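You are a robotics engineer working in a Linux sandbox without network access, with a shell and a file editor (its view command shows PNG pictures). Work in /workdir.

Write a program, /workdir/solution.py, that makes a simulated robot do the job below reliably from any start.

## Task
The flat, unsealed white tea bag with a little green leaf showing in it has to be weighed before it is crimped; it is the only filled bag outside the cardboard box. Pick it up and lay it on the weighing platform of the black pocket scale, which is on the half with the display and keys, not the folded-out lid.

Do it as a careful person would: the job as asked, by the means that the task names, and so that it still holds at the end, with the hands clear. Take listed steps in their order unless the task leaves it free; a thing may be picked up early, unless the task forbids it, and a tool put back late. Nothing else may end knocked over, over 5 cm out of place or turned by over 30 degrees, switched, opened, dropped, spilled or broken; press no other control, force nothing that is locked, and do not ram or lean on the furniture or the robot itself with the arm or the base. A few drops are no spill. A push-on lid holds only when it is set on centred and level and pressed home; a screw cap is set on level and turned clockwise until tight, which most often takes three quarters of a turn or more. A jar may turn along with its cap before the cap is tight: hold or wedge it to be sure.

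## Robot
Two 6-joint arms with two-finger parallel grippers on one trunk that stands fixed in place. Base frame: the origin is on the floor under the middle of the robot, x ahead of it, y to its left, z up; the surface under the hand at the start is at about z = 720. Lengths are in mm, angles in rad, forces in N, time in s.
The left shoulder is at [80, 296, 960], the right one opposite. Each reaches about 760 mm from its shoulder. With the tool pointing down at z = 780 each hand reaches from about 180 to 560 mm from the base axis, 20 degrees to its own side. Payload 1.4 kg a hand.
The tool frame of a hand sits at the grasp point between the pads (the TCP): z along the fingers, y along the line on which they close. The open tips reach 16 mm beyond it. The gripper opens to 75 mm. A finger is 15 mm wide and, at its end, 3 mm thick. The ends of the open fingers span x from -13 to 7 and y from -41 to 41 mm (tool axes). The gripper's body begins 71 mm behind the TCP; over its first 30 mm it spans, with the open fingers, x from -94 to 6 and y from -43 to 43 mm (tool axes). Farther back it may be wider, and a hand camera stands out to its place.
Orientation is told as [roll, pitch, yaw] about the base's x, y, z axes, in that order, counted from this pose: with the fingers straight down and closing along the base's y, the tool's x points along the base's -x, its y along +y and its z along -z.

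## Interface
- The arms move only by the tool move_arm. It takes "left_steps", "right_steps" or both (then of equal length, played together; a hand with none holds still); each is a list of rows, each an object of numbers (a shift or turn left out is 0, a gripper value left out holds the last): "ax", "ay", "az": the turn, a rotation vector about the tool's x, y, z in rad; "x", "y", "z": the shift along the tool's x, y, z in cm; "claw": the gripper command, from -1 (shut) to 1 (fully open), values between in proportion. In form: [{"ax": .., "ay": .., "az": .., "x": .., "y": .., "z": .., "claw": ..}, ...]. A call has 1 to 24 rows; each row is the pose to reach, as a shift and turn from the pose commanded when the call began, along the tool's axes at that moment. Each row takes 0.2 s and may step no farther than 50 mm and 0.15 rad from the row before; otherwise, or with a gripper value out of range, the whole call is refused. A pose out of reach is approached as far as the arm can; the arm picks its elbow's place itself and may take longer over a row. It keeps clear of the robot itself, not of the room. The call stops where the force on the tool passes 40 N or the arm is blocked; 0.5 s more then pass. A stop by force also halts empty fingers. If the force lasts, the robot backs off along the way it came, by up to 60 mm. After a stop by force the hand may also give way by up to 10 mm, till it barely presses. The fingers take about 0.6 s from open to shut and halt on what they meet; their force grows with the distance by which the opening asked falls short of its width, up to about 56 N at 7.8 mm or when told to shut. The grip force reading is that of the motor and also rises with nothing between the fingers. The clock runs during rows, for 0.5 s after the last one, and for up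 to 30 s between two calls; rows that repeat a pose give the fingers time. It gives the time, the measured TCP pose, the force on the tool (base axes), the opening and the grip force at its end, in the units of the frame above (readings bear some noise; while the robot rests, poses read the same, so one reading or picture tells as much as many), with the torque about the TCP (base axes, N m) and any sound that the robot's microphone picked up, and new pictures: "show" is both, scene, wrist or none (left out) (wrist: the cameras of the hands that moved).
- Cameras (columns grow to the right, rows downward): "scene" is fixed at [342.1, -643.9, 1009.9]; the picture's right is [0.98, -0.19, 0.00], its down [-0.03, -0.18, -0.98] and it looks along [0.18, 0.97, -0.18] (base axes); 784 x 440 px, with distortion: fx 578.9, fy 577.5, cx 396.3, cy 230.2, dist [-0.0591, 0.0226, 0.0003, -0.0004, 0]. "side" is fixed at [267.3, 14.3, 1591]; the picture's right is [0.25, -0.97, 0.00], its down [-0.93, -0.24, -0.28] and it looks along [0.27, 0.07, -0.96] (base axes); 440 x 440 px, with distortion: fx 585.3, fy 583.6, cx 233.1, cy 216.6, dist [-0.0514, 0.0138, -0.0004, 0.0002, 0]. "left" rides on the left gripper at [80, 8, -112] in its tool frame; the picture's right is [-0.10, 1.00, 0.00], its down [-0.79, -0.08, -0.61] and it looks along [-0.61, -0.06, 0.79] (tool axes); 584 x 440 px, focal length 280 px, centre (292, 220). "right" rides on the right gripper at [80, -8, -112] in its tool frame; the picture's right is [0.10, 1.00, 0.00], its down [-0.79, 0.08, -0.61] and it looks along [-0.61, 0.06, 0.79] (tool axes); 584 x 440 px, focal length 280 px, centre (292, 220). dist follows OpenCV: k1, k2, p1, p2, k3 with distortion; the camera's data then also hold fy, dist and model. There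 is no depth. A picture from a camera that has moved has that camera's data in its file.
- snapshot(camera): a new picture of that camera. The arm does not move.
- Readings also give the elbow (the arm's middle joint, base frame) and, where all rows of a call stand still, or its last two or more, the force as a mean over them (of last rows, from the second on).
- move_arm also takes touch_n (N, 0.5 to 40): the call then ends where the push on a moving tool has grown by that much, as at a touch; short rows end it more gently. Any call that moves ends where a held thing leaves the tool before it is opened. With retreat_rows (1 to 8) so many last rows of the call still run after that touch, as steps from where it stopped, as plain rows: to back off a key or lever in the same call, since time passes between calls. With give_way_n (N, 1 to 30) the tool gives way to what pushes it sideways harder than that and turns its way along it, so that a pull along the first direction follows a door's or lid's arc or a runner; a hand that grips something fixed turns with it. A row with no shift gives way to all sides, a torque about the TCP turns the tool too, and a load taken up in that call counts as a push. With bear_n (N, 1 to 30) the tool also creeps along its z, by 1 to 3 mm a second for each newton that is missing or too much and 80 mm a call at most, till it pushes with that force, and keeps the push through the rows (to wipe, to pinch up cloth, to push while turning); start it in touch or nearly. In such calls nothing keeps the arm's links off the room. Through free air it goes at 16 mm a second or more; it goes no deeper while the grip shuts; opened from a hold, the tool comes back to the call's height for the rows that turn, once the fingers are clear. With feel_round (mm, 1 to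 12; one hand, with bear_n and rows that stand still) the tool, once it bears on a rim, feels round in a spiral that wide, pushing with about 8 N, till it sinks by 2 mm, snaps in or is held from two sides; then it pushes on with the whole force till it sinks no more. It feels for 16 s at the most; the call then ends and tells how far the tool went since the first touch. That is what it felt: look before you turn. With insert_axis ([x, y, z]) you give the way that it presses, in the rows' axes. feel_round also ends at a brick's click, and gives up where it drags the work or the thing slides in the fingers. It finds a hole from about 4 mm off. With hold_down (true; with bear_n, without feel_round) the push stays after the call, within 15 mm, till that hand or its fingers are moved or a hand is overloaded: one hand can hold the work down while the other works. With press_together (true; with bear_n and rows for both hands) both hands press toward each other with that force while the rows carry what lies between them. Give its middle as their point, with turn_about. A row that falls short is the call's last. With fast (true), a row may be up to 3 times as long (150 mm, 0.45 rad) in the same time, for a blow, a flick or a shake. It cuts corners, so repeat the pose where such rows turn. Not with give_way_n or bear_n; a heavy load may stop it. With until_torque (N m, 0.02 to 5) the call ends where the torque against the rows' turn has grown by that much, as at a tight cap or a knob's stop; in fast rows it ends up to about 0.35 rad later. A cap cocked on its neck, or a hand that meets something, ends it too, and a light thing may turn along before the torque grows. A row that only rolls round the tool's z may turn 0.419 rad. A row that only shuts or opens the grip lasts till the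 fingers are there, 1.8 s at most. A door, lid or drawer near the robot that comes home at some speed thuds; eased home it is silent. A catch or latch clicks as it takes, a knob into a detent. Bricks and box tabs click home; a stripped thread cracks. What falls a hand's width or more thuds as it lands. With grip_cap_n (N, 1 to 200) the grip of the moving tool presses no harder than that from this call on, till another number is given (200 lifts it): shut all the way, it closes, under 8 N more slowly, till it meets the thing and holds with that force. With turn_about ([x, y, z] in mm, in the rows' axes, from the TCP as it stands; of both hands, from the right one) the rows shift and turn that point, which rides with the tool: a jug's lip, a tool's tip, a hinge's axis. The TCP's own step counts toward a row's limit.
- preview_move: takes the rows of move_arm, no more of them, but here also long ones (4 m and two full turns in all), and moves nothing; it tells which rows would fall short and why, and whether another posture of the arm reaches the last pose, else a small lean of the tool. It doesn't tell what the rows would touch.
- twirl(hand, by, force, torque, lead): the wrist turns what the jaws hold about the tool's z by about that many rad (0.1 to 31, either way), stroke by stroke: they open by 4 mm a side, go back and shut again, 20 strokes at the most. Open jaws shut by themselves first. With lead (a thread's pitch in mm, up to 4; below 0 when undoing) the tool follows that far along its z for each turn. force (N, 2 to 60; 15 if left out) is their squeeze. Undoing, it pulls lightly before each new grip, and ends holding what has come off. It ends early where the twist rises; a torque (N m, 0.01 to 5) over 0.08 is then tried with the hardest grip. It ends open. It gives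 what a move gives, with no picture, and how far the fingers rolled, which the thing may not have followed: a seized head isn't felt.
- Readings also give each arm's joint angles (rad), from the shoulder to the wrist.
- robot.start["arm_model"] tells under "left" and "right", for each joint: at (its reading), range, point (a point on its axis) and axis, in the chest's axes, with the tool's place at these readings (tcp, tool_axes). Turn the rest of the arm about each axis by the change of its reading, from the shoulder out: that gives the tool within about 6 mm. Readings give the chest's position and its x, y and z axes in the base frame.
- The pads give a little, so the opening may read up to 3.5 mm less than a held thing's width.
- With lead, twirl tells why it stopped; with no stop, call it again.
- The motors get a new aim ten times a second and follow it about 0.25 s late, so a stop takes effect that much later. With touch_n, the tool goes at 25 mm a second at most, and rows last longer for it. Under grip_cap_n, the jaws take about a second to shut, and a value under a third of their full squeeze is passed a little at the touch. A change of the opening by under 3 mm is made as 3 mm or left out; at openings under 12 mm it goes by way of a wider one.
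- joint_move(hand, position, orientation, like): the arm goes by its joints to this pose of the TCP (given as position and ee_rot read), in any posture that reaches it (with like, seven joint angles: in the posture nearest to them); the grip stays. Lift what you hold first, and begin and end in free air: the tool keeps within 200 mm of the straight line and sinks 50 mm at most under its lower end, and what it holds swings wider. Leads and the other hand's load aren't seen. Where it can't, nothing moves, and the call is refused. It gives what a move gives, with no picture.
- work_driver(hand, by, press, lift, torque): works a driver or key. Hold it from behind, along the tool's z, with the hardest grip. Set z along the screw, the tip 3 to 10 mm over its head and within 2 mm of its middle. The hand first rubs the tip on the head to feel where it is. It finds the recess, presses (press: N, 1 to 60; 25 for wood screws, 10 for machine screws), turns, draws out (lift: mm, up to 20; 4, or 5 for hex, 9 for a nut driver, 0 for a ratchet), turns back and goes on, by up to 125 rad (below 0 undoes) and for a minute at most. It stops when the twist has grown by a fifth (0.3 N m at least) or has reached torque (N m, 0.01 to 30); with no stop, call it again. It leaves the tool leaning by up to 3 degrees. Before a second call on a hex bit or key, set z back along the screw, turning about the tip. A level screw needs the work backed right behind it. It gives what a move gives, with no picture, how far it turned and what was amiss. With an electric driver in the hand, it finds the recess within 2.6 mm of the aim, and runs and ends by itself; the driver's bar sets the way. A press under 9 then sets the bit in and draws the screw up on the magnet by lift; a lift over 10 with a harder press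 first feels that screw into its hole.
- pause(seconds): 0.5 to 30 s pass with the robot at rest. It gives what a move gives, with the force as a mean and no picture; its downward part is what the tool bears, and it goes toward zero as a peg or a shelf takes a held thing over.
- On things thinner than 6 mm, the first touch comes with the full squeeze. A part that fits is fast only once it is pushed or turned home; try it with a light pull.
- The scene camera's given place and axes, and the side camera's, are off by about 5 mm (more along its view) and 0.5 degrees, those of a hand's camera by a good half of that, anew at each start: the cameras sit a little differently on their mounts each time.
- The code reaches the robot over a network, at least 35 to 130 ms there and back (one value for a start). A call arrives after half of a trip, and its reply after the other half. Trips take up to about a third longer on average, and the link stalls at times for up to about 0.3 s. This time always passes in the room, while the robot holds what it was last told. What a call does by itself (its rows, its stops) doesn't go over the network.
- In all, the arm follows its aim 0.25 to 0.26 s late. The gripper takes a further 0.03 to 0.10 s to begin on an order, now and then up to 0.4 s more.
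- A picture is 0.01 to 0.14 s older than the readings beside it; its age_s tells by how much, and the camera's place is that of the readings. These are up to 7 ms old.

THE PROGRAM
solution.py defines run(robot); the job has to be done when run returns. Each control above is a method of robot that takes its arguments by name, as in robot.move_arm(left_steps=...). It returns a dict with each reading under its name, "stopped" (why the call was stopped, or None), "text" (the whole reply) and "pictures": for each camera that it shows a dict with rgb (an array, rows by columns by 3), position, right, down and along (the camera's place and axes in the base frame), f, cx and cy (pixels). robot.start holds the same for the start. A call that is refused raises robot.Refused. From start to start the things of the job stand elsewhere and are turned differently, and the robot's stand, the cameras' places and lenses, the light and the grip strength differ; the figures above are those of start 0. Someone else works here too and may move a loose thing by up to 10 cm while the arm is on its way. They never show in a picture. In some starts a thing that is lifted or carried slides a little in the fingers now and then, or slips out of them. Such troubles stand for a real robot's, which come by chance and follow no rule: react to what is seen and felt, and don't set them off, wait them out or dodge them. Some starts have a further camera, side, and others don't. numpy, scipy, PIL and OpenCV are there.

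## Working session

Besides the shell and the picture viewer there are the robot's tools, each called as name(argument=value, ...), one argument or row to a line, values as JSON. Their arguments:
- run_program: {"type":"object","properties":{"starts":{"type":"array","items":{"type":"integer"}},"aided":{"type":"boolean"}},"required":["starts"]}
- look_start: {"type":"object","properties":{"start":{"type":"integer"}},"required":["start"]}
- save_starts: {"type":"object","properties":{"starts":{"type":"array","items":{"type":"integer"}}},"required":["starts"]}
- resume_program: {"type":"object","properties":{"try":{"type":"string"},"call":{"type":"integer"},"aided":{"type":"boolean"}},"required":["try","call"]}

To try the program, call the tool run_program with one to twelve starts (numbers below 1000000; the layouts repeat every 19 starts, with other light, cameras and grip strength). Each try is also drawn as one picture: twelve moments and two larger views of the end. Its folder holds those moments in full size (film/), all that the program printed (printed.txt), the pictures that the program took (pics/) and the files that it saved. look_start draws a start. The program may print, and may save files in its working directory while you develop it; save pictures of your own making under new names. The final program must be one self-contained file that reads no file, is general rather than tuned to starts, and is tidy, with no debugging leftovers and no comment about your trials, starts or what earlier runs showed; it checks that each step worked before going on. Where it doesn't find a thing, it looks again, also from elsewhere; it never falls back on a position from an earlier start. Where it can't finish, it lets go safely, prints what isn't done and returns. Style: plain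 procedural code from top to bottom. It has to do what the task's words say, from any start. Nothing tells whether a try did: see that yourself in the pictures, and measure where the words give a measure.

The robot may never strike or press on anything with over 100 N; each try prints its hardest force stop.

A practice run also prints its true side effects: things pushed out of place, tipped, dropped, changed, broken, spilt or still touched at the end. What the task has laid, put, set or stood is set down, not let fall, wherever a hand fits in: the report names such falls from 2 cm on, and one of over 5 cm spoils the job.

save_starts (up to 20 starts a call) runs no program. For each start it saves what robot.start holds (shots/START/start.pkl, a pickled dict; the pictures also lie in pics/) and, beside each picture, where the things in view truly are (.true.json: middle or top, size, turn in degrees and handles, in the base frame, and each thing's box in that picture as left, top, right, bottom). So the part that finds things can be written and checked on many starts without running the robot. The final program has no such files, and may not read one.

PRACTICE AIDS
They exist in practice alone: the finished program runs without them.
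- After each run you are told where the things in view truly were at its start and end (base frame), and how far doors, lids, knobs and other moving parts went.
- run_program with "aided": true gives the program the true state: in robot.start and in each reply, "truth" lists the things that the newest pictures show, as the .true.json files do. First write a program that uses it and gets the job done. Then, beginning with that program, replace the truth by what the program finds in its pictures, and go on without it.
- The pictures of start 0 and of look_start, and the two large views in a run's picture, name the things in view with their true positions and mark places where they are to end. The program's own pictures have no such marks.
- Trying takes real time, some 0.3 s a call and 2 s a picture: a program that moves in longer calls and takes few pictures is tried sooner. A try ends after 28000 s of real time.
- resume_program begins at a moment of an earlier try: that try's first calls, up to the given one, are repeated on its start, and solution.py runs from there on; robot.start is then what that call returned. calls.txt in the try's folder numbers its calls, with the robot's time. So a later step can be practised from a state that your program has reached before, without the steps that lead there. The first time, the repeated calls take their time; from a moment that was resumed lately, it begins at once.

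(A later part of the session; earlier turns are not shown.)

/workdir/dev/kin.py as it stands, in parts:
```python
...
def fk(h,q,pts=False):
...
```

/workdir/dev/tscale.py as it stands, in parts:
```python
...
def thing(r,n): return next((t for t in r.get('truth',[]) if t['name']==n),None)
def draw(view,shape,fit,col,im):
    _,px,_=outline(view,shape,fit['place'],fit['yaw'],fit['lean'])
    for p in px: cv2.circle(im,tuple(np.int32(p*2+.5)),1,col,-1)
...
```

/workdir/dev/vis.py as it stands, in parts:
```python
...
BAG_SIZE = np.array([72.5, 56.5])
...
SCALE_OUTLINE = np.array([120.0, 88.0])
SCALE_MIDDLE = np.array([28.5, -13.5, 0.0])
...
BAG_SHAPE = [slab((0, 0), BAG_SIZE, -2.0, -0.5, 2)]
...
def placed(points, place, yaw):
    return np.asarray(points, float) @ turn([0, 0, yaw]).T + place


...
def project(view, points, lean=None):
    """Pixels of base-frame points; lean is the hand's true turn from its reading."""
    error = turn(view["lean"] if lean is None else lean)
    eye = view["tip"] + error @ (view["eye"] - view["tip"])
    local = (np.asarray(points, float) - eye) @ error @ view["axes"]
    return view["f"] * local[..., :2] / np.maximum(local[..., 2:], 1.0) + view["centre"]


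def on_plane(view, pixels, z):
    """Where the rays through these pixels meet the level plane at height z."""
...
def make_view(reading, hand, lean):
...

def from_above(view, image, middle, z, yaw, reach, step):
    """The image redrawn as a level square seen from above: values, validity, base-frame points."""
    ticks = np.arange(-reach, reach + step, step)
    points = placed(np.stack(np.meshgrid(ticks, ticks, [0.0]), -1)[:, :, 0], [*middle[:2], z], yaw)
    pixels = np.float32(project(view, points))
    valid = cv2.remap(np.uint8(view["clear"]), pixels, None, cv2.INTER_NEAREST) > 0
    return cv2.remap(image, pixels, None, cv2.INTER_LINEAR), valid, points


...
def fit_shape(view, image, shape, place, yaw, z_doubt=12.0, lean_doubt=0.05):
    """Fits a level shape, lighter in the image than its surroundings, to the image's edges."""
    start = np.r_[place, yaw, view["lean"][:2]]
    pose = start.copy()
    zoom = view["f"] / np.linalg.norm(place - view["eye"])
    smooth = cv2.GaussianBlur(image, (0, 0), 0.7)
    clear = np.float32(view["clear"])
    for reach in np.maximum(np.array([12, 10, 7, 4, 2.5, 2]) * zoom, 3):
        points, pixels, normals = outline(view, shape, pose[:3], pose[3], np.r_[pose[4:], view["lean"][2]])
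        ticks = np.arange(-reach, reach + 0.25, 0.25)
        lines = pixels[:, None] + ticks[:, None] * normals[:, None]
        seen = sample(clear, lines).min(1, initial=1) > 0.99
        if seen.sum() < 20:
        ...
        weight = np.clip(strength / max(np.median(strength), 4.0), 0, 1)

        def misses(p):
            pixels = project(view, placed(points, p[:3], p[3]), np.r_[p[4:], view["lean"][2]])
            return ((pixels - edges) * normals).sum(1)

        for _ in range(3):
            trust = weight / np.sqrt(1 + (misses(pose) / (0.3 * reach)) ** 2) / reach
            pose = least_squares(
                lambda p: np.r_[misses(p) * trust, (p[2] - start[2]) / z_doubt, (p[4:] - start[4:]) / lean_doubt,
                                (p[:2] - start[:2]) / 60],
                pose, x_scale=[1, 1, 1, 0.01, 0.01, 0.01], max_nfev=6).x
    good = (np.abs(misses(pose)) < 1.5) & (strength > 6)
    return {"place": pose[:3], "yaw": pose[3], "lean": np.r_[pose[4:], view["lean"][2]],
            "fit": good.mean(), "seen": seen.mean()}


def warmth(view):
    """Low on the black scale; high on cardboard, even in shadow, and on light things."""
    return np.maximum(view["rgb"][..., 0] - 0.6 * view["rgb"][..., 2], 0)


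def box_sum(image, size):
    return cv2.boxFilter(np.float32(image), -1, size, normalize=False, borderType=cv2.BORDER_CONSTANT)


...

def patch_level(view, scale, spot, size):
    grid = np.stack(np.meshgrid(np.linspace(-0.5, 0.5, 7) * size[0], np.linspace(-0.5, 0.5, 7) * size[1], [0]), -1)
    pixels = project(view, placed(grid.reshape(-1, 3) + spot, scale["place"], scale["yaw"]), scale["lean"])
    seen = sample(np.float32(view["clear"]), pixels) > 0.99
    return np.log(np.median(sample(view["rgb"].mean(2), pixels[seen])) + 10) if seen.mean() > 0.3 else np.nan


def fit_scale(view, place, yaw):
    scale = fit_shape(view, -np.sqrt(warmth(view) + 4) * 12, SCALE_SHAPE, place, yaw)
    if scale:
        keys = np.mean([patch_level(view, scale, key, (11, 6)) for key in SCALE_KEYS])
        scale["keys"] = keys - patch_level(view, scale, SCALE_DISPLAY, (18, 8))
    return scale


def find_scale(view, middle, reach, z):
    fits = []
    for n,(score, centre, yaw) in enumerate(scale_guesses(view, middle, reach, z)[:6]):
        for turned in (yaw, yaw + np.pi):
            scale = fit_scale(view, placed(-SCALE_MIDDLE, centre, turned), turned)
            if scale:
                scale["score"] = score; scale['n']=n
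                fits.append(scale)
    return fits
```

View /workdir/dev/a.png

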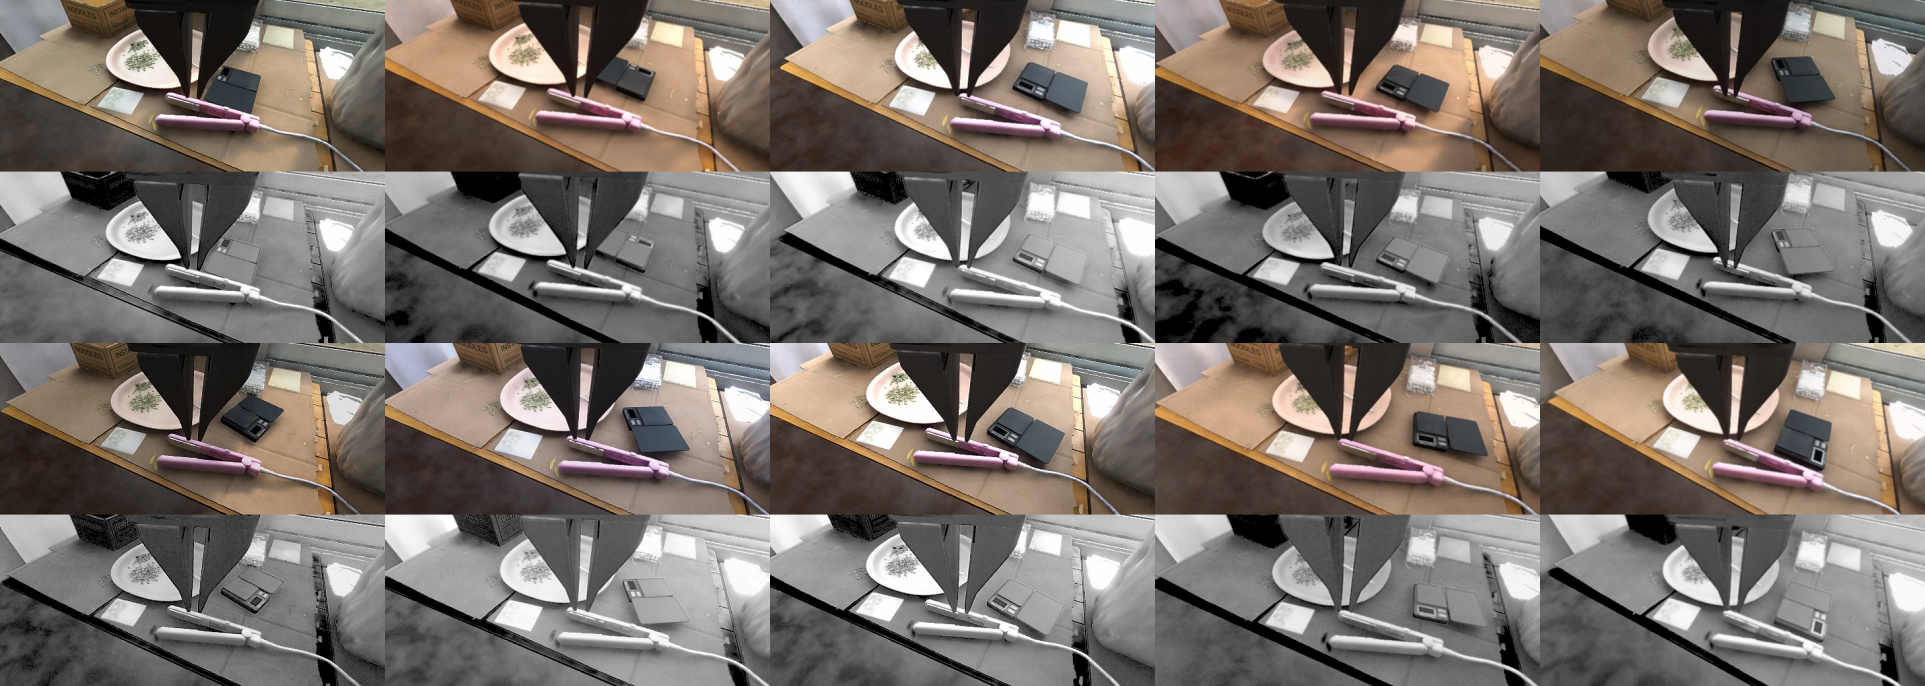

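```bash
cd /workdir; python - <<'E'
s=open('dev/vis.py').read()
a=s.index('def box_sum'); b=s.index('def patch_level')
s=s[:a]+'''def whiteness(view):
    """High on white things; low on cardboard, on pink and on dark things."""
    return np.maximum(view["rgb"][..., 1:].min(2) - 0.5 * view["rgb"][..., 0], 0)


def box_sum(image, size):
    return cv2.boxFilter(np.float32(image), -1, size, normalize=False, borderType=cv2.BORDER_CONSTANT)


def rectangle_guesses(view, level, size, middle, reach, count):
    """Places and turns of level rectangles of this size that stand out from their surroundings."""
    step, peaks, guesses = 3.0, [], []
    inner = tuple(int(n) | 1 for n in size / step)
    outer = (inner[0] + 10, inner[1] + 10)
    for yaw in np.radians(np.arange(0, 180, 10)):
        image, valid, points = from_above(view, level, middle, yaw, reach + 80, step)
        area, total = box_sum(valid, inner), box_sum(image * valid, inner)
        ring, ring_total = box_sum(valid, outer) - area, box_sum(image * valid, outer) - total
        contrast = total / np.maximum(area, 1) - ring_total / np.maximum(ring, 1)
        score = contrast * np.sqrt(np.maximum(area * ring, 0) / np.maximum(area + ring, 1))
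        score[np.linalg.norm(points[..., :2] - middle[:2], axis=2) > reach] = 0
        tops = (score > 0) & (score == cv2.dilate(score, np.ones(inner, np.uint8)))
        peaks += [(value, point, yaw) for value, point in zip(score[tops], points[tops])]
    for _, point, yaw in sorted(peaks, key=lambda peak: -peak[0]):
        if len(guesses) < count and sum(np.linalg.norm(point - other) < size[1] for other, _ in guesses) < 3:
            guesses.append((point, yaw))
    return guesses


'''+s[b:]
s=s.replace('def from_above(view, image, middle, z, yaw, reach, step)','def from_above(view, image, middle, yaw, reach, step)').replace('[*middle[:2], z], yaw)','middle, yaw)')
a=s.index('def find_scale')
s=s[:a]+'''def find_scale(view, middle, reach):
    level = -np.log(cv2.GaussianBlur(warmth(view), (0, 0), 1) + 8)
    fits = []
    for n, (centre, yaw) in enumerate(rectangle_guesses(view, level, SCALE_OUTLINE, middle, reach, 6)):
        for turned in (yaw, yaw + np.pi):
            scale = fit_scale(view, placed(-SCALE_MIDDLE, centre, turned), turned)
            if scale:
                scale['n'] = n
                fits.append(scale)
    return fits


def fit_bag(view, place, yaw):
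    return fit_shape(view, np.sqrt(whiteness(view) + 4) * 20, BAG_SHAPE, place, yaw)


def find_bag(view, middle, reach):
    level = np.log(cv2.GaussianBlur(whiteness(view), (0, 0), 1) + 15)
    fits = []
    for n, (centre, yaw) in enumerate(rectangle_guesses(view, level, BAG_SIZE, middle, reach, 9)):
        bag = fit_bag(view, centre, yaw)
        if bag:
            bag['n'] = n
            fits.append(bag)
    return fits
'''
open('dev/vis.py','w').write(s)
E
cat > dev/tbag.py <<'E'
import sys,glob,pickle,time; sys.path.insert(0,'/workdir/dev')
from vis import *
from tscale import thing,draw
np.set_printoptions(precision=1,suppress=True,linewidth=200)
tiles=[]
for s in range(10):
    L=pickle.load(open(f'/workdir/runs/005_start{s}/log.pkl','rb')); T=thing(L[0][1],'unsealed tea bag')
    c=np.array(T['own_corners']); ty=np.degrees(np.arctan2(*(c[0]+c[1]-c[2]-c[3])[1::-1]))
    for t,r in L:
        if t not in('Rover','Bfar','Bnear'): continue
        v=make_view(r,'right',np.zeros(3)); t0=time.time()
        F=find_bag(v,np.array([560,50.,726]),300)
        F.sort(key=lambda f:-f['fit']*f['seen']**.5)
        f=F[0]; o=[g for g in F if np.linalg.norm(g['place']-f['place'])>40]
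        print(s,'%5s'%t,'err',f['place']-T['centre'],'yaw %.1f'%((np.degrees(f['yaw'])-ty+90)%180-90),'lean',np.degrees(f['lean'][:2]),' | '.join('%d fit %.2f seen %.2f'%(g['n'],g['fit'],g['seen']) for g in [f]+o[:1]),o[0]['place'] if o else'','%.1fs'%(time.time()-t0))
        im=cv2.resize(np.uint8(v['rgb']),None,fx=2,fy=2); draw(v,BAG_SHAPE,f,(255,0,0),im)
        c=np.int32(2*project(v,f['place'],f['lean'])); h={'Rover':80,'Bfar':120,'Bnear':180}[t]
        im=np.pad(im,((400,400),(400,400),(0,0)))[c[1]+400-h*2//3:c[1]+400+h*2//3,c[0]+400-h:c[0]+400+h]
        tiles.append(cv2.resize(im[::-1,::-1,::-1],(300,200),interpolation=cv2.INTER_AREA))
cv2.imwrite('/workdir/dev/a.png',np.vstack([np.hstack(tiles[k:k+6]) for k in range(0,30,6)]))
E
python dev/tbag.py
```

```text
0 Rover err [-3.2  5.7 -5.6] yaw 2.7 lean [ 0.9 -1.6] 0 fit 1.00 seen 1.00 | 3 fit 0.81 seen 0.67 [562.8 137.1 726.2] 0.5s
0  Bfar err [14.3  1.5 -8.8] yaw 2.7 lean [ 1.1 -1.2] 0 fit 1.00 seen 1.00 | 8 fit 0.57 seen 1.00 [591.1 233.2 726.5] 0.5s
0 Bnear err [-13.5  -5.1   7.1] yaw -6.6 lean [ 2.3 -0.6] 0 fit 0.69 seen 1.00 | 4 fit 0.62 seen 0.88 [601.8 145.6 726.7] 0.5s
1 Rover err [-1.2  6.1  0.2] yaw 0.2 lean [-0.5 -0.4] 0 fit 1.00 seen 1.00 | 3 fit 0.71 seen 0.66 [570.4 144.3 727.6] 0.5s
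1  Bfar err [4.5 4.  0.2] yaw -0.1 lean [-1.3 -0.5] 0 fit 1.00 seen 1.00 | 3 fit 0.56 seen 1.00 [602.7 244.8 726.4] 0.5s
1 Bnear err [5.6 3.4 2.4] yaw 0.0 lean [-1.5 -0.3] 0 fit 1.00 seen 1.00 | 3 fit 0.56 seen 0.91 [624.9 144.5 725.5] 0.6s
2 Rover err [ 6.4  9.7 -1.2] yaw 0.7 lean [-0. -0.] 0 fit 1.00 seen 1.00 | 8 fit 0.58 seen 1.00 [502.2 203.7 726.2] 0.4s
2  Bfar err [ 7.5 10.7  3.1] yaw 0.1 lean [-1.   0.6] 0 fit 1.00 seen 1.00 | 3 fit 0.63 seen 1.00 [606.3 112.8 726.4] 0.5s
2 Bnear err [-0.6  6.5 10.6] yaw 0.6 lean [-1.4 -1.2] 1 fit 0.87 seen 1.00 | 7 fit 0.51 seen 1.00 [501.4 223.  726.2] 0.5s
3 Rover err [ 0.6  2.5 -6. ] yaw 1.6 lean [ 1.5 -1.4] 0 fit 1.00 seen 1.00 | 3 fit 0.81 seen 0.65 [565.  129.9 726.1] 0.5s
3  Bfar err [16.2 -2.1 -7.9] yaw 1.2 lean [ 1.5 -1.2] 0 fit 1.00 seen 1.00 | 5 fit 0.51 seen 1.00 [590.1 122.2 727.2] 0.5s
3 Bnear err [17.1 -1.3 -5.6] yaw 0.9 lean [ 1.4 -1. ] 0 fit 1.00 seen 1.00 | 3 fit 0.57 seen 1.00 [618.5 114.2 726.3] 0.6s
4 Rover err [ 0.8 32.1  6.2] yaw 2.1 lean [-2.1  1.3] 0 fit 1.00 seen 1.00 | 6 fit 0.49 seen 1.00 [505.9 249.  726.1] 0.4s
4  Bfar err [102.7 -85.9  -1.9] yaw -8.6 lean [-0.1 -1.5] 8 fit 0.82 seen 1.00 | 0 fit 0.80 seen 1.00 [537.2 152.4 722.5] 0.5s
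4 Bnear err [31.3 31.3  3. ] yaw -88.0 lean [-2.9  0.8] 0 fit 0.78 seen 0.81 | 3 fit 0.83 seen 0.64 [806.8 -98.5 728. ] 0.6s
5 Rover err [ 2.   2.3 -5.1] yaw 1.0 lean [ 1.9 -1.1] 1 fit 0.94 seen 1.00 | 4 fit 0.82 seen 0.60 [567.9 129.5 726. ] 0.5s
5  Bfar err [-6.4 -3.9 -3.7] yaw -8.9 lean [1.6 2. ] 2 fit 0.63 seen 1.00 | 6 fit 0.57 seen 1.00 [595.2 227.7 727.1] 0.5s
5 Bnear err [-6.9 -4.9  3.7] yaw -9.1 lean [ 1.5 -0.1] 2 fit 0.71 seen 1.00 | 5 fit 0.63 seen 0.91 [605.  140.1 726.5] 0.5s
6 Rover err [ 0.5 14.5  1.5] yaw 2.2 lean [-0.8  0.1] 0 fit 0.98 seen 1.00 | 3 fit 0.75 seen 0.52 [579.1 134.5 726. ] 0.5s
6  Bfar err [ 5.8 10.9  5.2] yaw 1.5 lean [-1.5  0.5] 0 fit 1.00 seen 1.00 | 4 fit 0.59 seen 1.00 [605.4 132.3 727. ] 0.5s
6 Bnear err [5.7 9.1 6.6] yaw 1.5 lean [-1.9  0.9] 1 fit 0.99 seen 0.95 | 7 fit 0.51 seen 1.00 [618.3  80.9 732.3] 0.5s
7 Rover err [-1.8 22.4  1.3] yaw 1.5 lean [-1.2  0.1] 0 fit 1.00 seen 1.00 | 7 fit 0.53 seen 1.00 [497.2 279.2 726.1] 0.5s
7  Bfar err [ 1.4 17.6  3.6] yaw 1.1 lean [-2.3  0.8] 0 fit 1.00 seen 1.00 | 3 fit 0.64 seen 1.00 [599.5 190.4 727.1] 0.5s
7 Bnear err [ 2.1 15.   5.2] yaw 1.2 lean [-2.8  1.2] 1 fit 0.99 seen 1.00 | 6 fit 0.51 seen 1.00 [506.  277.1 726.1] 0.4s
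8 Rover err [-2.1 11.1  1. ] yaw 1.1 lean [-0.6 -0.1] 0 fit 1.00 seen 1.00 | 4 fit 0.73 seen 0.54 [573.4 125.1 726.1] 0.5s
8  Bfar err [2.3 7.5 1.6] yaw 0.9 lean [-1.   0.3] 0 fit 1.00 seen 1.00 | 3 fit 0.57 seen 1.00 [599.2 110.  725.4] 0.6s
8 Bnear err [2.9 6.5 3.9] yaw 1.1 lean [-1.3  0.5] 0 fit 1.00 seen 1.00 | 6 fit 0.54 seen 0.90 [629.   93.8 726.5] 0.7s
9 Rover err [ 8.9 12.6  0.9] yaw -3.0 lean [-1.  -0.3] 2 fit 0.96 seen 1.00 | 6 fit 0.60 seen 1.00 [511.6 212.6 726.9] 0.5s
9  Bfar err [ 7.4 13.7  3.6] yaw -2.9 lean [-3.1 -0.9] 0 fit 1.00 seen 1.00 | 4 fit 0.55 seen 1.00 [597.2 115.  726.2] 0.5s
9 Bnear err [ 8.  12.2  4. ] yaw -2.7 lean [-3.9 -0.6] 0 fit 1.00 seen 1.00 | 8 fit 0.57 seen 1.00 [554.6   8.3 727.8] 0.6s
```

View /workdir/dev/a.png

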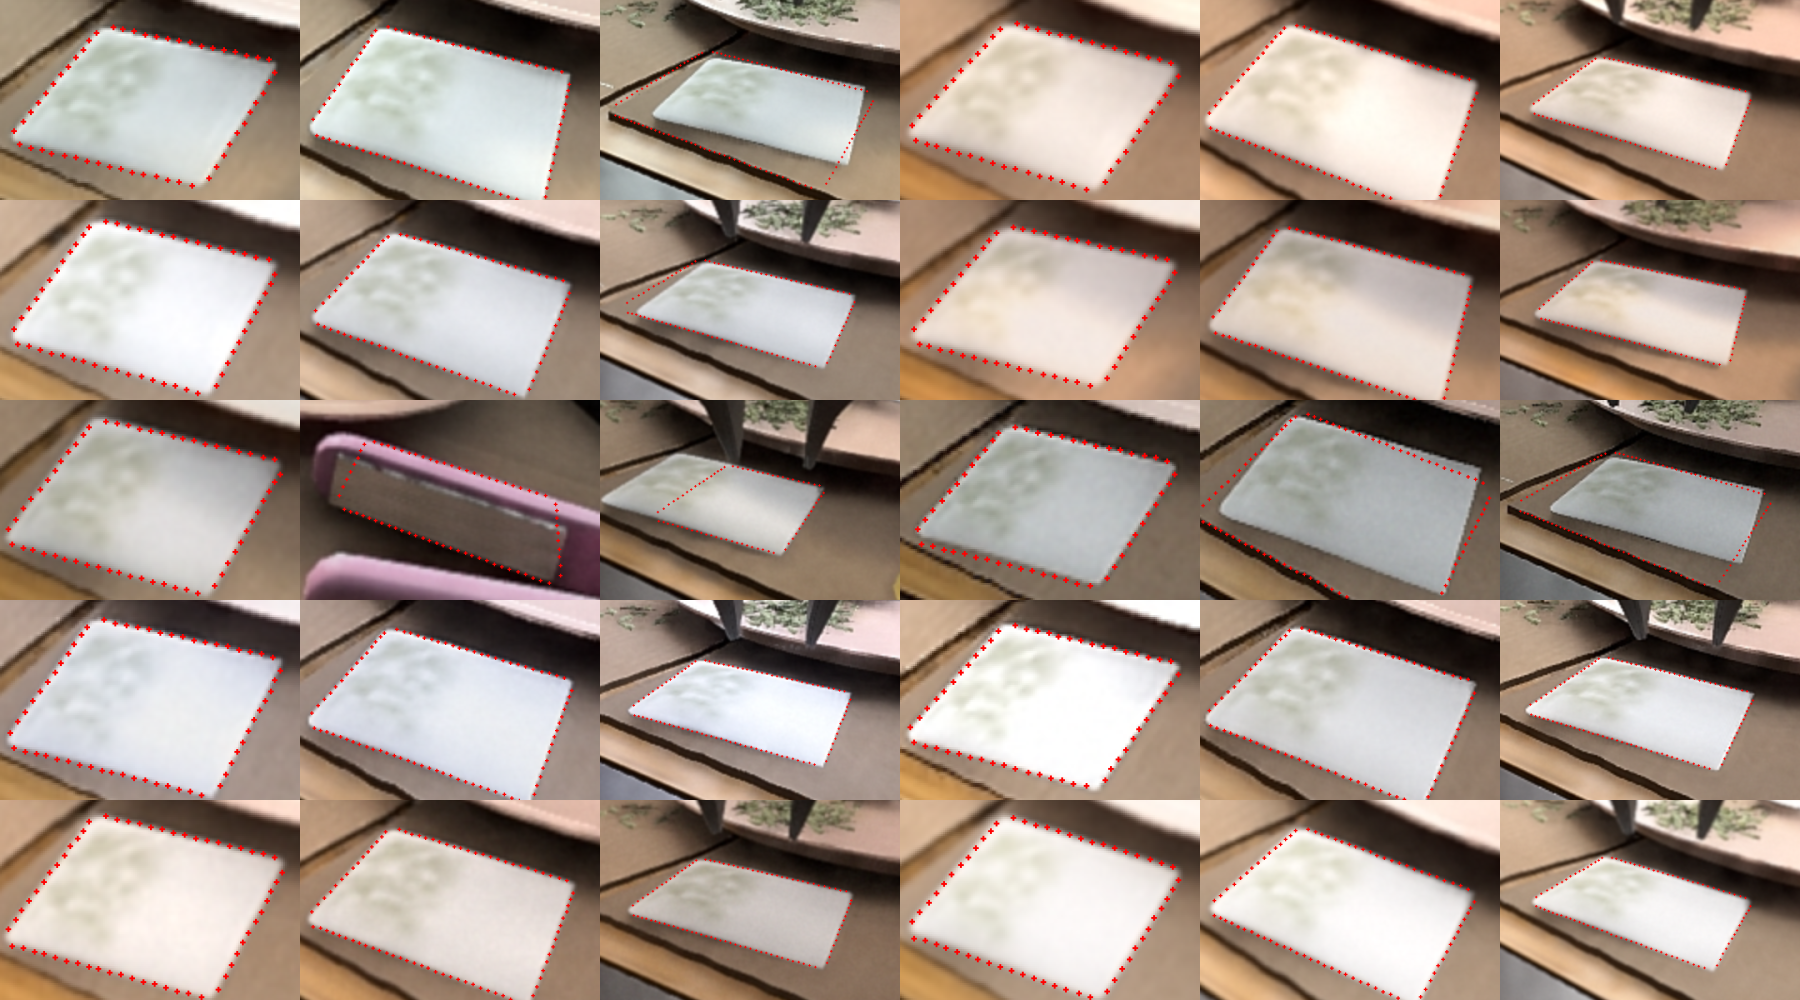

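```bash
cd /workdir; cat > dev/comp.py <<'E'
import sys; sys.path.insert(0,'/workdir/dev')
from kin import *
np.set_printoptions(precision=3,suppress=True,linewidth=200)
idx=[0,1,3,4,5,6]
def jac(q):
    p,R=fk('right',q); tip=p+R@[5,0,16]; J=[]
    for i in idx:
        d=q.copy(); d[i]+=1e-5; p2,R2=fk('right',d)
        J.append(np.r_[(p2+R2@[5,0,16]-tip)/1e-5/1000,Rot.from_matrix(R2@R.T).as_rotvec()/1e-5])
    return np.array(J).T
for s in (1,3,4):
    L=pickle.load(open(f'/workdir/runs/006_start{s}/log.pkl','rb'))
    for t,r in L:
        if t in('near','touch','press','shut','lift'): print(s,t,np.array(r['right_joint angles'])[idx],r['right_wrist_force'],r['right_ft_torque'],np.degrees(r['right_ee_rot']))
    q=np.array(dict(L)['touch']['right_joint angles']); J=jac(q)
    print('torque/N',J.T@[0,0,-1,0,0,0])
    for K in ([80,80,80,10,10,10],[80,80,80,40,10,10],[80,80,80,80,80,80]):
        d=J@(J.T@[0,0,-1,0,0,0]/K); print(K,d[:3]*1000,np.degrees(d[3:]))
E
python dev/comp.py
```

```text
1 near [0.866 1.199 0.826 0.438 1.843 0.337] [0.2, -0.7, 1.7] [-0.02, 0.03, 0.0] [  0.802 -41.482  24.465]
1 near [0.866 1.199 0.826 0.438 1.843 0.337] [0.2, -0.7, 1.7] [-0.02, 0.03, 0.0] [  0.802 -41.482  24.465]
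1 touch [0.867 1.285 0.855 0.302 1.845 0.337] [-6.8, -7.7, 5.1] [-0.02, 0.07, 0.05] [  1.375 -42.571  24.122]
1 press [0.869 1.286 0.874 0.237 1.855 0.339] [4.1, 3.8, 4.2] [-0.1, 0.05, 0.02] [  2.406 -44.977  23.033]
1 shut [0.867 1.292 0.874 0.22  1.862 0.335] [0.6, 0.6, 3.7] [-0.05, 0.05, -0.01] [  2.292 -45.722  22.918]
1 lift [0.866 1.258 0.785 0.447 1.85  0.333] [1.7, 2.3, -2.9] [0.07, -0.08, -0.03] [ -0.688 -40.107  25.325]
1 lift [0.864 1.237 0.737 0.517 1.85  0.333] [8.4, 9.9, -2.7] [0.02, -0.01, -0.01] [ -0.63  -40.107  25.21 ]
torque/N [ 0.     0.62   0.367  0.128 -0.026 -0.001]
[80, 80, 80, 10, 10, 10] [-4.239 -4.283 -8.196] [-1.028  1.017  0.099]
[80, 80, 80, 40, 10, 10] [-2.846 -2.641 -6.966] [-0.608  0.661  0.099]
[80, 80, 80, 80, 80, 80] [-2.338 -2.665 -6.702] [-0.6    0.527  0.012]
3 near [0.864 1.192 0.845 0.419 1.84  0.337] [1.3, 0.1, 2.2] [-0.02, 0.06, 0.01] [  1.203 -41.826  24.179]
3 near [0.864 1.192 0.845 0.419 1.84  0.337] [1.3, 0.1, 2.2] [-0.02, 0.06, 0.01] [  1.203 -41.826  24.179]
3 touch [0.866 1.302 0.848 0.293 1.843 0.337] [-4.7, -5.0, 3.5] [0.01, 0.09, 0.0] [  1.261 -42.399  24.122]
3 press [0.867 1.302 0.873 0.229 1.852 0.337] [0.5, 0.6, 4.4] [0.01, 0.04, 0.01] [  2.292 -44.691  23.205]
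3 shut [0.867 1.304 0.878 0.209 1.861 0.335] [-3.6, -4.3, 4.5] [0.05, -0.04, 0.06] [  2.12  -45.321  23.205]
3 lift [0.866 1.269 0.791 0.436 1.855 0.333] [0.8, 0.5, -2.2] [0.03, -0.05, -0.02] [ -1.089 -39.878  25.382]
3 lift [0.866 1.248 0.744 0.503 1.85  0.333] [-0.1, -0.5, -2.3] [0.05, -0.08, 0.01] [ -0.802 -39.992  25.382]
torque/N [ 0.     0.62   0.366  0.128 -0.026 -0.001]
[80, 80, 80, 10, 10, 10] [-4.28  -4.328 -8.184] [-1.027  1.016  0.098]
[80, 80, 80, 40, 10, 10] [-2.886 -2.689 -6.957] [-0.608  0.66   0.098]
[80, 80, 80, 80, 80, 80] [-2.38  -2.71  -6.696] [-0.599  0.527  0.012]
4 near [0.805 1.014 1.21  0.225 1.806 0.288] [1.2, -0.2, 2.0] [-0.01, 0.08, -0.02] [  0.688 -41.597  24.408]
4 near [0.805 1.014 1.21  0.225 1.806 0.288] [1.2, -0.2, 2.0] [-0.01, 0.08, -0.02] [  0.688 -41.597  24.408]
4 touch [0.805 1.07  1.232 0.136 1.808 0.288] [-4.0, -3.7, 4.3] [-0.01, 0.13, -0.02] [  0.859 -42.17   24.293]
4 press [0.806 1.079 1.241 0.077 1.81  0.288] [-0.1, -1.2, 5.9] [-0.06, 0.13, 0.06] [  2.235 -44.519  23.377]
4 shut [0.808 1.079 1.241 0.075 1.815 0.288] [-0.8, -1.9, 5.9] [-0.08, 0.17, 0.04] [  1.891 -44.576  23.491]
4 lift [0.805 1.025 1.175 0.281 1.813 0.286] [-0.6, -1.6, -2.1] [0.05, -0.02, -0.02] [ -0.573 -39.992  25.096]
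4 lift [0.805 0.993 1.15  0.34  1.81  0.284] [0.0, -0.8, -2.8] [0.05, -0.07, -0.01] [ -0.63  -39.821  25.267]
torque/N [ 0.     0.583  0.351  0.129 -0.022 -0.001]
[80, 80, 80, 10, 10, 10] [-4.403 -4.001 -7.497] [-0.948  1.045  0.085]
[80, 80, 80, 40, 10, 10] [-2.9   -2.438 -6.253] [-0.55   0.661  0.085]
[80, 80, 80, 80, 80, 80] [-2.422 -2.447 -6.002] [-0.541  0.536  0.011]
```

```bash
cd /workdir; python - <<'E'
s=open('dev/vis.py').read()
a=s.index('def fit_bag')
s=s[:a]+'''def white_patches(view, middle, reach):
    """Compact white patches of roughly the bag's size, each cut where its border is sharpest."""
    level = np.log(cv2.GaussianBlur(whiteness(view), (0, 0), 0.8) + 15)
    slope = np.hypot(*np.gradient(level))
    patches, kept = [], []
    for cut in np.log(np.geomspace(20, 135, 20)):
        mask = cv2.morphologyEx(np.uint8((level > cut) & view["clear"]), cv2.MORPH_OPEN, np.ones((3, 3)))
        for border in cv2.findContours(mask, cv2.RETR_EXTERNAL, cv2.CHAIN_APPROX_NONE)[0]:
            if len(border) < 40:
                continue
            flat = np.float32(on_plane(view, border[:, 0], middle[2])[:, :2])
            hull = cv2.convexHull(flat)
            moments = cv2.moments(hull)
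            share = moments["m00"] / BAG_SIZE.prod()
            if not 0.35 < share < 2.0:
                continue
            centre = np.array([moments["m10"] / moments["m00"], moments["m01"] / moments["m00"], middle[2]])
            _, sides, angle = cv2.minAreaRect(hull)
            solid = cv2.contourArea(flat) / moments["m00"]
            if np.linalg.norm(centre - middle) < reach and solid > 0.8 and max(sides) < 2.4 * min(sides):
                sharp = np.percentile(slope[border[:, 0, 1], border[:, 0, 0]], 25)
                patches.append({"centre": centre, "yaw": np.radians(angle), "share": share,
                                "border": border, "cut": cut, "sharp": sharp * solid ** 4})
    for patch in sorted(patches, key=lambda patch: -patch["sharp"]):
        if all(np.linalg.norm(patch["centre"] - other["centre"]) > 30 for other in kept):
            kept.append(patch)
    return kept


def fit_bag(view, patch):
    """Fits the flat bag to a white patch, and tells how white the patch is and how much green shows in it."""
    inside = cv2.fillConvexPoly(np.zeros(view["clear"].shape, np.uint8), cv2.convexHull(patch["border"]), 1)
    white = whiteness(view)
    cut = np.exp(patch["cut"]) - 15
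    top = max(np.percentile(white[inside > 0], 25), cut + 4)
    low = min(cut, 0.5 * top)
    image = np.clip((white - low) / (top - low), 0, 1) * cv2.dilate(inside, np.ones((5, 5))) * 100
    fits = [fit_shape(view, image, BAG_SHAPE, patch["centre"], yaw) for yaw in patch["yaw"] + np.array([0, np.pi / 2])]
    fits = [fit for fit in fits if fit]
    if not fits:
        return None
    bag = min(fits, key=lambda fit: fit["cost"])
    red, green, blue = (view["rgb"][cv2.erode(inside, np.ones((3, 3))) > 0] + 1).T
    leaf = (2 * green - red - blue) / green
    bag.update(patch=patch, white=np.median(np.minimum(green, blue) / red),
               green=np.percentile(leaf, 90) - np.median(leaf), fits=fits)
    return bag


def find_bag(view, middle, reach):
    return [bag for bag in (fit_bag(view, patch) for patch in white_patches(view, middle, reach)[:5]) if bag]
'''
s=s.replace('''            pose = least_squares(
                lambda p: np.r_[misses(p) * trust, (p[2] - start[2]) / z_doubt, (p[4:] - start[4:]) / lean_doubt,
                                (p[:2] - start[:2]) / 60],
                pose, x_scale=[1, 1, 1, 0.01, 0.01, 0.01], max_nfev=6).x
''','''            solved = least_squares(lambda p: np.r_[misses(p) * trust, (p - start) / doubt],
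                                   pose, x_scale=[1, 1, 1, 0.01, 0.01, 0.01], max_nfev=6)
            pose = solved.x
''').replace('''    pose = start.copy()
''','''    doubt = np.array([60, 60, z_doubt, 1, lean_doubt, lean_doubt])
    pose = start.copy()
''').replace('"seen": seen.mean()}','"seen": seen.mean(), "cost": solved.cost}')
open('dev/vis.py','w').write(s)
t=open('dev/tbag.py').read()
t=t.replace("F.sort(key=lambda f:-f['fit']*f['seen']**.5)","F.sort(key=lambda f:np.linalg.norm(f['place']-T['centre']))")
t=t.replace("""' | '.join('%d fit %.2f seen %.2f'%(g['n'],g['fit'],g['seen']) for g in [f]+o[:1]),o[0]['place'] if o else''""","""' | '.join('f%.2f c%.1f/%.1f a%.2f sh%.2f w%.2f g%.3f'%(g['fit'],g['cost'],max(x['cost'] for x in g['fits']),g['patch']['share'],g['patch']['sharp'],g['white'],g['green']) for g in [f]+sorted(o,key=lambda g:g['cost'])[:1])""")
open('dev/tbag.py','w').write(t)
E
python dev/tbag.py
```

```text
0 Rover err [-1.9  6.6 -5.8] yaw 2.5 lean [ 1.  -1.9] f1.00 c0.8/1.5 a0.92 sh0.24 w1.02 g0.058 0.1s
0  Bfar err [16.2  1.5 -8.6] yaw 3.1 lean [ 1.  -1.8] f1.00 c0.8/2.4 a0.88 sh0.26 w1.03 g0.057 | f0.44 c0.5/1.4 a0.43 sh0.00 w1.13 g0.022 0.3s
0 Bnear err [15.7  0.8 -6.7] yaw 2.9 lean [ 0.9 -1.5] f1.00 c0.7/0.9 a0.84 sh0.26 w1.03 g0.055 | f0.20 c0.6/0.6 a0.39 sh0.01 w1.04 g0.011 0.3s
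1 Rover err [ 2.2  8.5 -2. ] yaw 0.1 lean [-0.5 -1. ] f1.00 c0.4/1.1 a1.05 sh0.25 w0.89 g0.046 | f0.67 c0.1/0.7 a0.52 sh0.01 w0.78 g0.026 0.3s
1  Bfar err [10.7 -3.4  2. ] yaw 89.6 lean [-1.3  0.1] f0.52 c0.4/0.6 a1.04 sh0.27 w0.90 g0.032 | f0.60 c0.3/1.3 a1.65 sh0.04 w0.98 g0.022 0.4s
1 Bnear err [6.6 3.4 2.2] yaw 0.1 lean [-1.8 -0.7] f1.00 c0.6/1.5 a1.12 sh0.27 w0.90 g0.042 | f0.57 c0.3/0.6 a0.38 sh0.01 w0.75 g0.007 0.5s
2 Rover err [ 9.  10.8 -2.6] yaw 0.4 lean [-0.  -0.6] f1.00 c0.3/0.9 a1.03 sh0.22 w1.00 g0.047 | f0.27 c0.9/1.1 a0.41 sh0.00 w0.78 g0.013 0.2s
2  Bfar err [ 9.3 10.5  2.7] yaw 0.3 lean [-1.3  0. ] f1.00 c0.3/2.0 a1.11 sh0.23 w1.01 g0.055 | f0.47 c0.1/3.6 a0.42 sh0.12 w1.05 g0.018 0.4s
2 Bnear err [9.4 9.5 3.8] yaw 0.4 lean [-1.7  0.4] f1.00 c0.5/1.0 a1.24 sh0.22 w1.01 g0.050 | f0.37 c0.8/0.8 a0.42 sh0.01 w1.00 g0.013 0.4s
3 Rover err [-24.7 -25.3   3.9] yaw -88.3 lean [-0.8 -0.1] f0.42 c0.6/1.1 a0.90 sh0.26 w0.90 g0.040 | f0.27 c0.1/0.3 a0.69 sh0.01 w0.86 g0.021 0.5s
3  Bfar err [18.4 -2.  -8.6] yaw 1.0 lean [ 1.3 -1.7] f1.00 c0.8/2.5 a0.88 sh0.29 w0.89 g0.041 0.1s
3 Bnear err [18.4 -1.1 -5.9] yaw 1.0 lean [ 1.2 -1.5] f1.00 c0.7/0.9 a0.87 sh0.28 w0.89 g0.039 | f0.81 c0.3/0.6 a0.48 sh0.03 w0.91 g0.024 0.5s
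4 Rover err [ 3.2 33.5  4.7] yaw 1.4 lean [-2.1  0.8] f1.00 c0.8/0.9 a1.23 sh0.24 w0.97 g0.056 | f0.48 c0.2/0.3 a0.89 sh0.01 w0.89 g0.027 0.3s
4  Bfar err [-70.7  24.4   4.2] yaw -8.5 lean [-0.5 -0.1] f0.49 c0.4/0.8 a0.53 sh0.01 w0.91 g0.025 | f0.75 c0.7/2.1 a1.55 sh0.27 w0.97 g0.050 0.4s
4 Bnear err [-70.7  12.9   3.3] yaw -12.5 lean [ 1.4 -1.2] f0.50 c0.7/0.8 a0.56 sh0.01 w0.92 g0.024 | f0.61 c0.9/1.9 a1.15 sh0.01 w0.79 g0.042 0.4s
5 Rover err [-20.3 -24.    2.7] yaw -89.7 lean [-0.5 -0. ] f0.44 c0.4/1.0 a0.89 sh0.27 w1.01 g0.054 | f0.72 c0.5/1.2 a0.60 sh0.02 w1.15 g0.052 0.5s
5  Bfar err [18.5 -0.6 -9.8] yaw 0.0 lean [ 0.6 -2. ] f1.00 c1.0/2.1 a0.85 sh0.29 w1.01 g0.053 | f0.77 c0.2/1.0 a0.60 sh0.07 w1.07 g0.039 0.5s
5 Bnear err [ -2.1 -14.6  12.9] yaw 89.7 lean [ 0.2 -0.5] f0.61 c0.7/0.7 a0.83 sh0.30 w1.02 g0.051 | f0.35 c0.5/0.6 a0.73 sh0.01 w0.99 g0.028 0.4s
6 Rover err [ 2.1 14.7  0.7] yaw 1.8 lean [-0.9 -0.3] f1.00 c0.3/0.9 a1.07 sh0.18 w1.01 g0.017 0.1s
6  Bfar err [ 7.1 10.6  4.9] yaw 1.5 lean [-1.8  0.1] f1.00 c0.5/1.9 a1.16 sh0.20 w1.02 g0.021 | f0.42 c0.4/0.5 a0.54 sh0.15 w0.86 g0.032 0.4s
6 Bnear err [6.5 9.2 6.2] yaw 1.5 lean [-2.1  0.7] f1.00 c0.6/0.8 a1.32 sh0.20 w1.02 g0.020 | f0.58 c0.3/1.0 a0.61 sh0.01 w0.92 g0.024 0.5s
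7 Rover err [-0.8 23.2  0.7] yaw 1.2 lean [-1.1 -0.1] f1.00 c0.3/0.8 a1.12 sh0.28 w1.00 g0.047 | f0.53 c0.8/0.9 a0.84 sh0.00 w0.75 g0.013 0.2s
7  Bfar err [ 2.  17.7  3.5] yaw 1.1 lean [-2.3  0.6] f1.00 c0.6/2.0 a1.18 sh0.29 w1.00 g0.051 | f0.63 c0.3/0.5 a0.46 sh0.05 w0.99 g0.013 0.2s
7 Bnear err [ 2.5 15.2  5.1] yaw 1.2 lean [-2.8  0.9] f1.00 c0.9/1.0 a1.32 sh0.29 w1.00 g0.051 | f0.49 c0.5/0.7 a0.46 sh0.01 w0.97 g0.020 0.4s
8 Rover err [ 0.2 12.3 -0.6] yaw 1.1 lean [-0.6 -0.6] f1.00 c0.3/1.0 a1.06 sh0.25 w0.92 g0.049 | f0.38 c0.4/0.9 a0.39 sh0.10 w1.00 g0.026 0.2s
8  Bfar err [3.9 7.4 1.3] yaw 0.9 lean [-1.2 -0.2] f1.00 c0.3/2.4 a1.09 sh0.29 w0.93 g0.048 | f0.56 c0.2/0.7 a0.39 sh0.01 w0.88 g0.027 0.5s
8 Bnear err [4.  6.7 3.6] yaw 1.1 lean [-1.4  0.1] f1.00 c0.4/1.1 a1.20 sh0.27 w0.93 g0.049 | f0.50 c0.2/0.2 a0.40 sh0.04 w0.92 g0.017 0.4s
9 Rover err [12.9 14.4 -1.4] yaw -3.6 lean [-1.1 -1.1] f1.00 c0.6/0.9 a1.05 sh0.22 w0.96 g0.042 | f0.25 c0.3/0.8 a0.35 sh0.09 w1.03 g0.016 0.3s
9  Bfar err [15.6 29.7  1.6] yaw 84.9 lean [-0.8  0.6] f0.47 c0.3/1.5 a1.11 sh0.23 w0.98 g0.046 | f0.68 c0.3/2.2 a0.54 sh0.06 w1.04 g0.019 0.5s
9 Bnear err [ 41.3  48.2 -10.6] yaw 86.7 lean [-1.5 -2.2] f0.77 c1.7/1.7 a1.20 sh0.22 w0.99 g0.048 | f0.58 c0.4/0.4 a0.40 sh0.03 w0.96 g0.013 0.4s
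```

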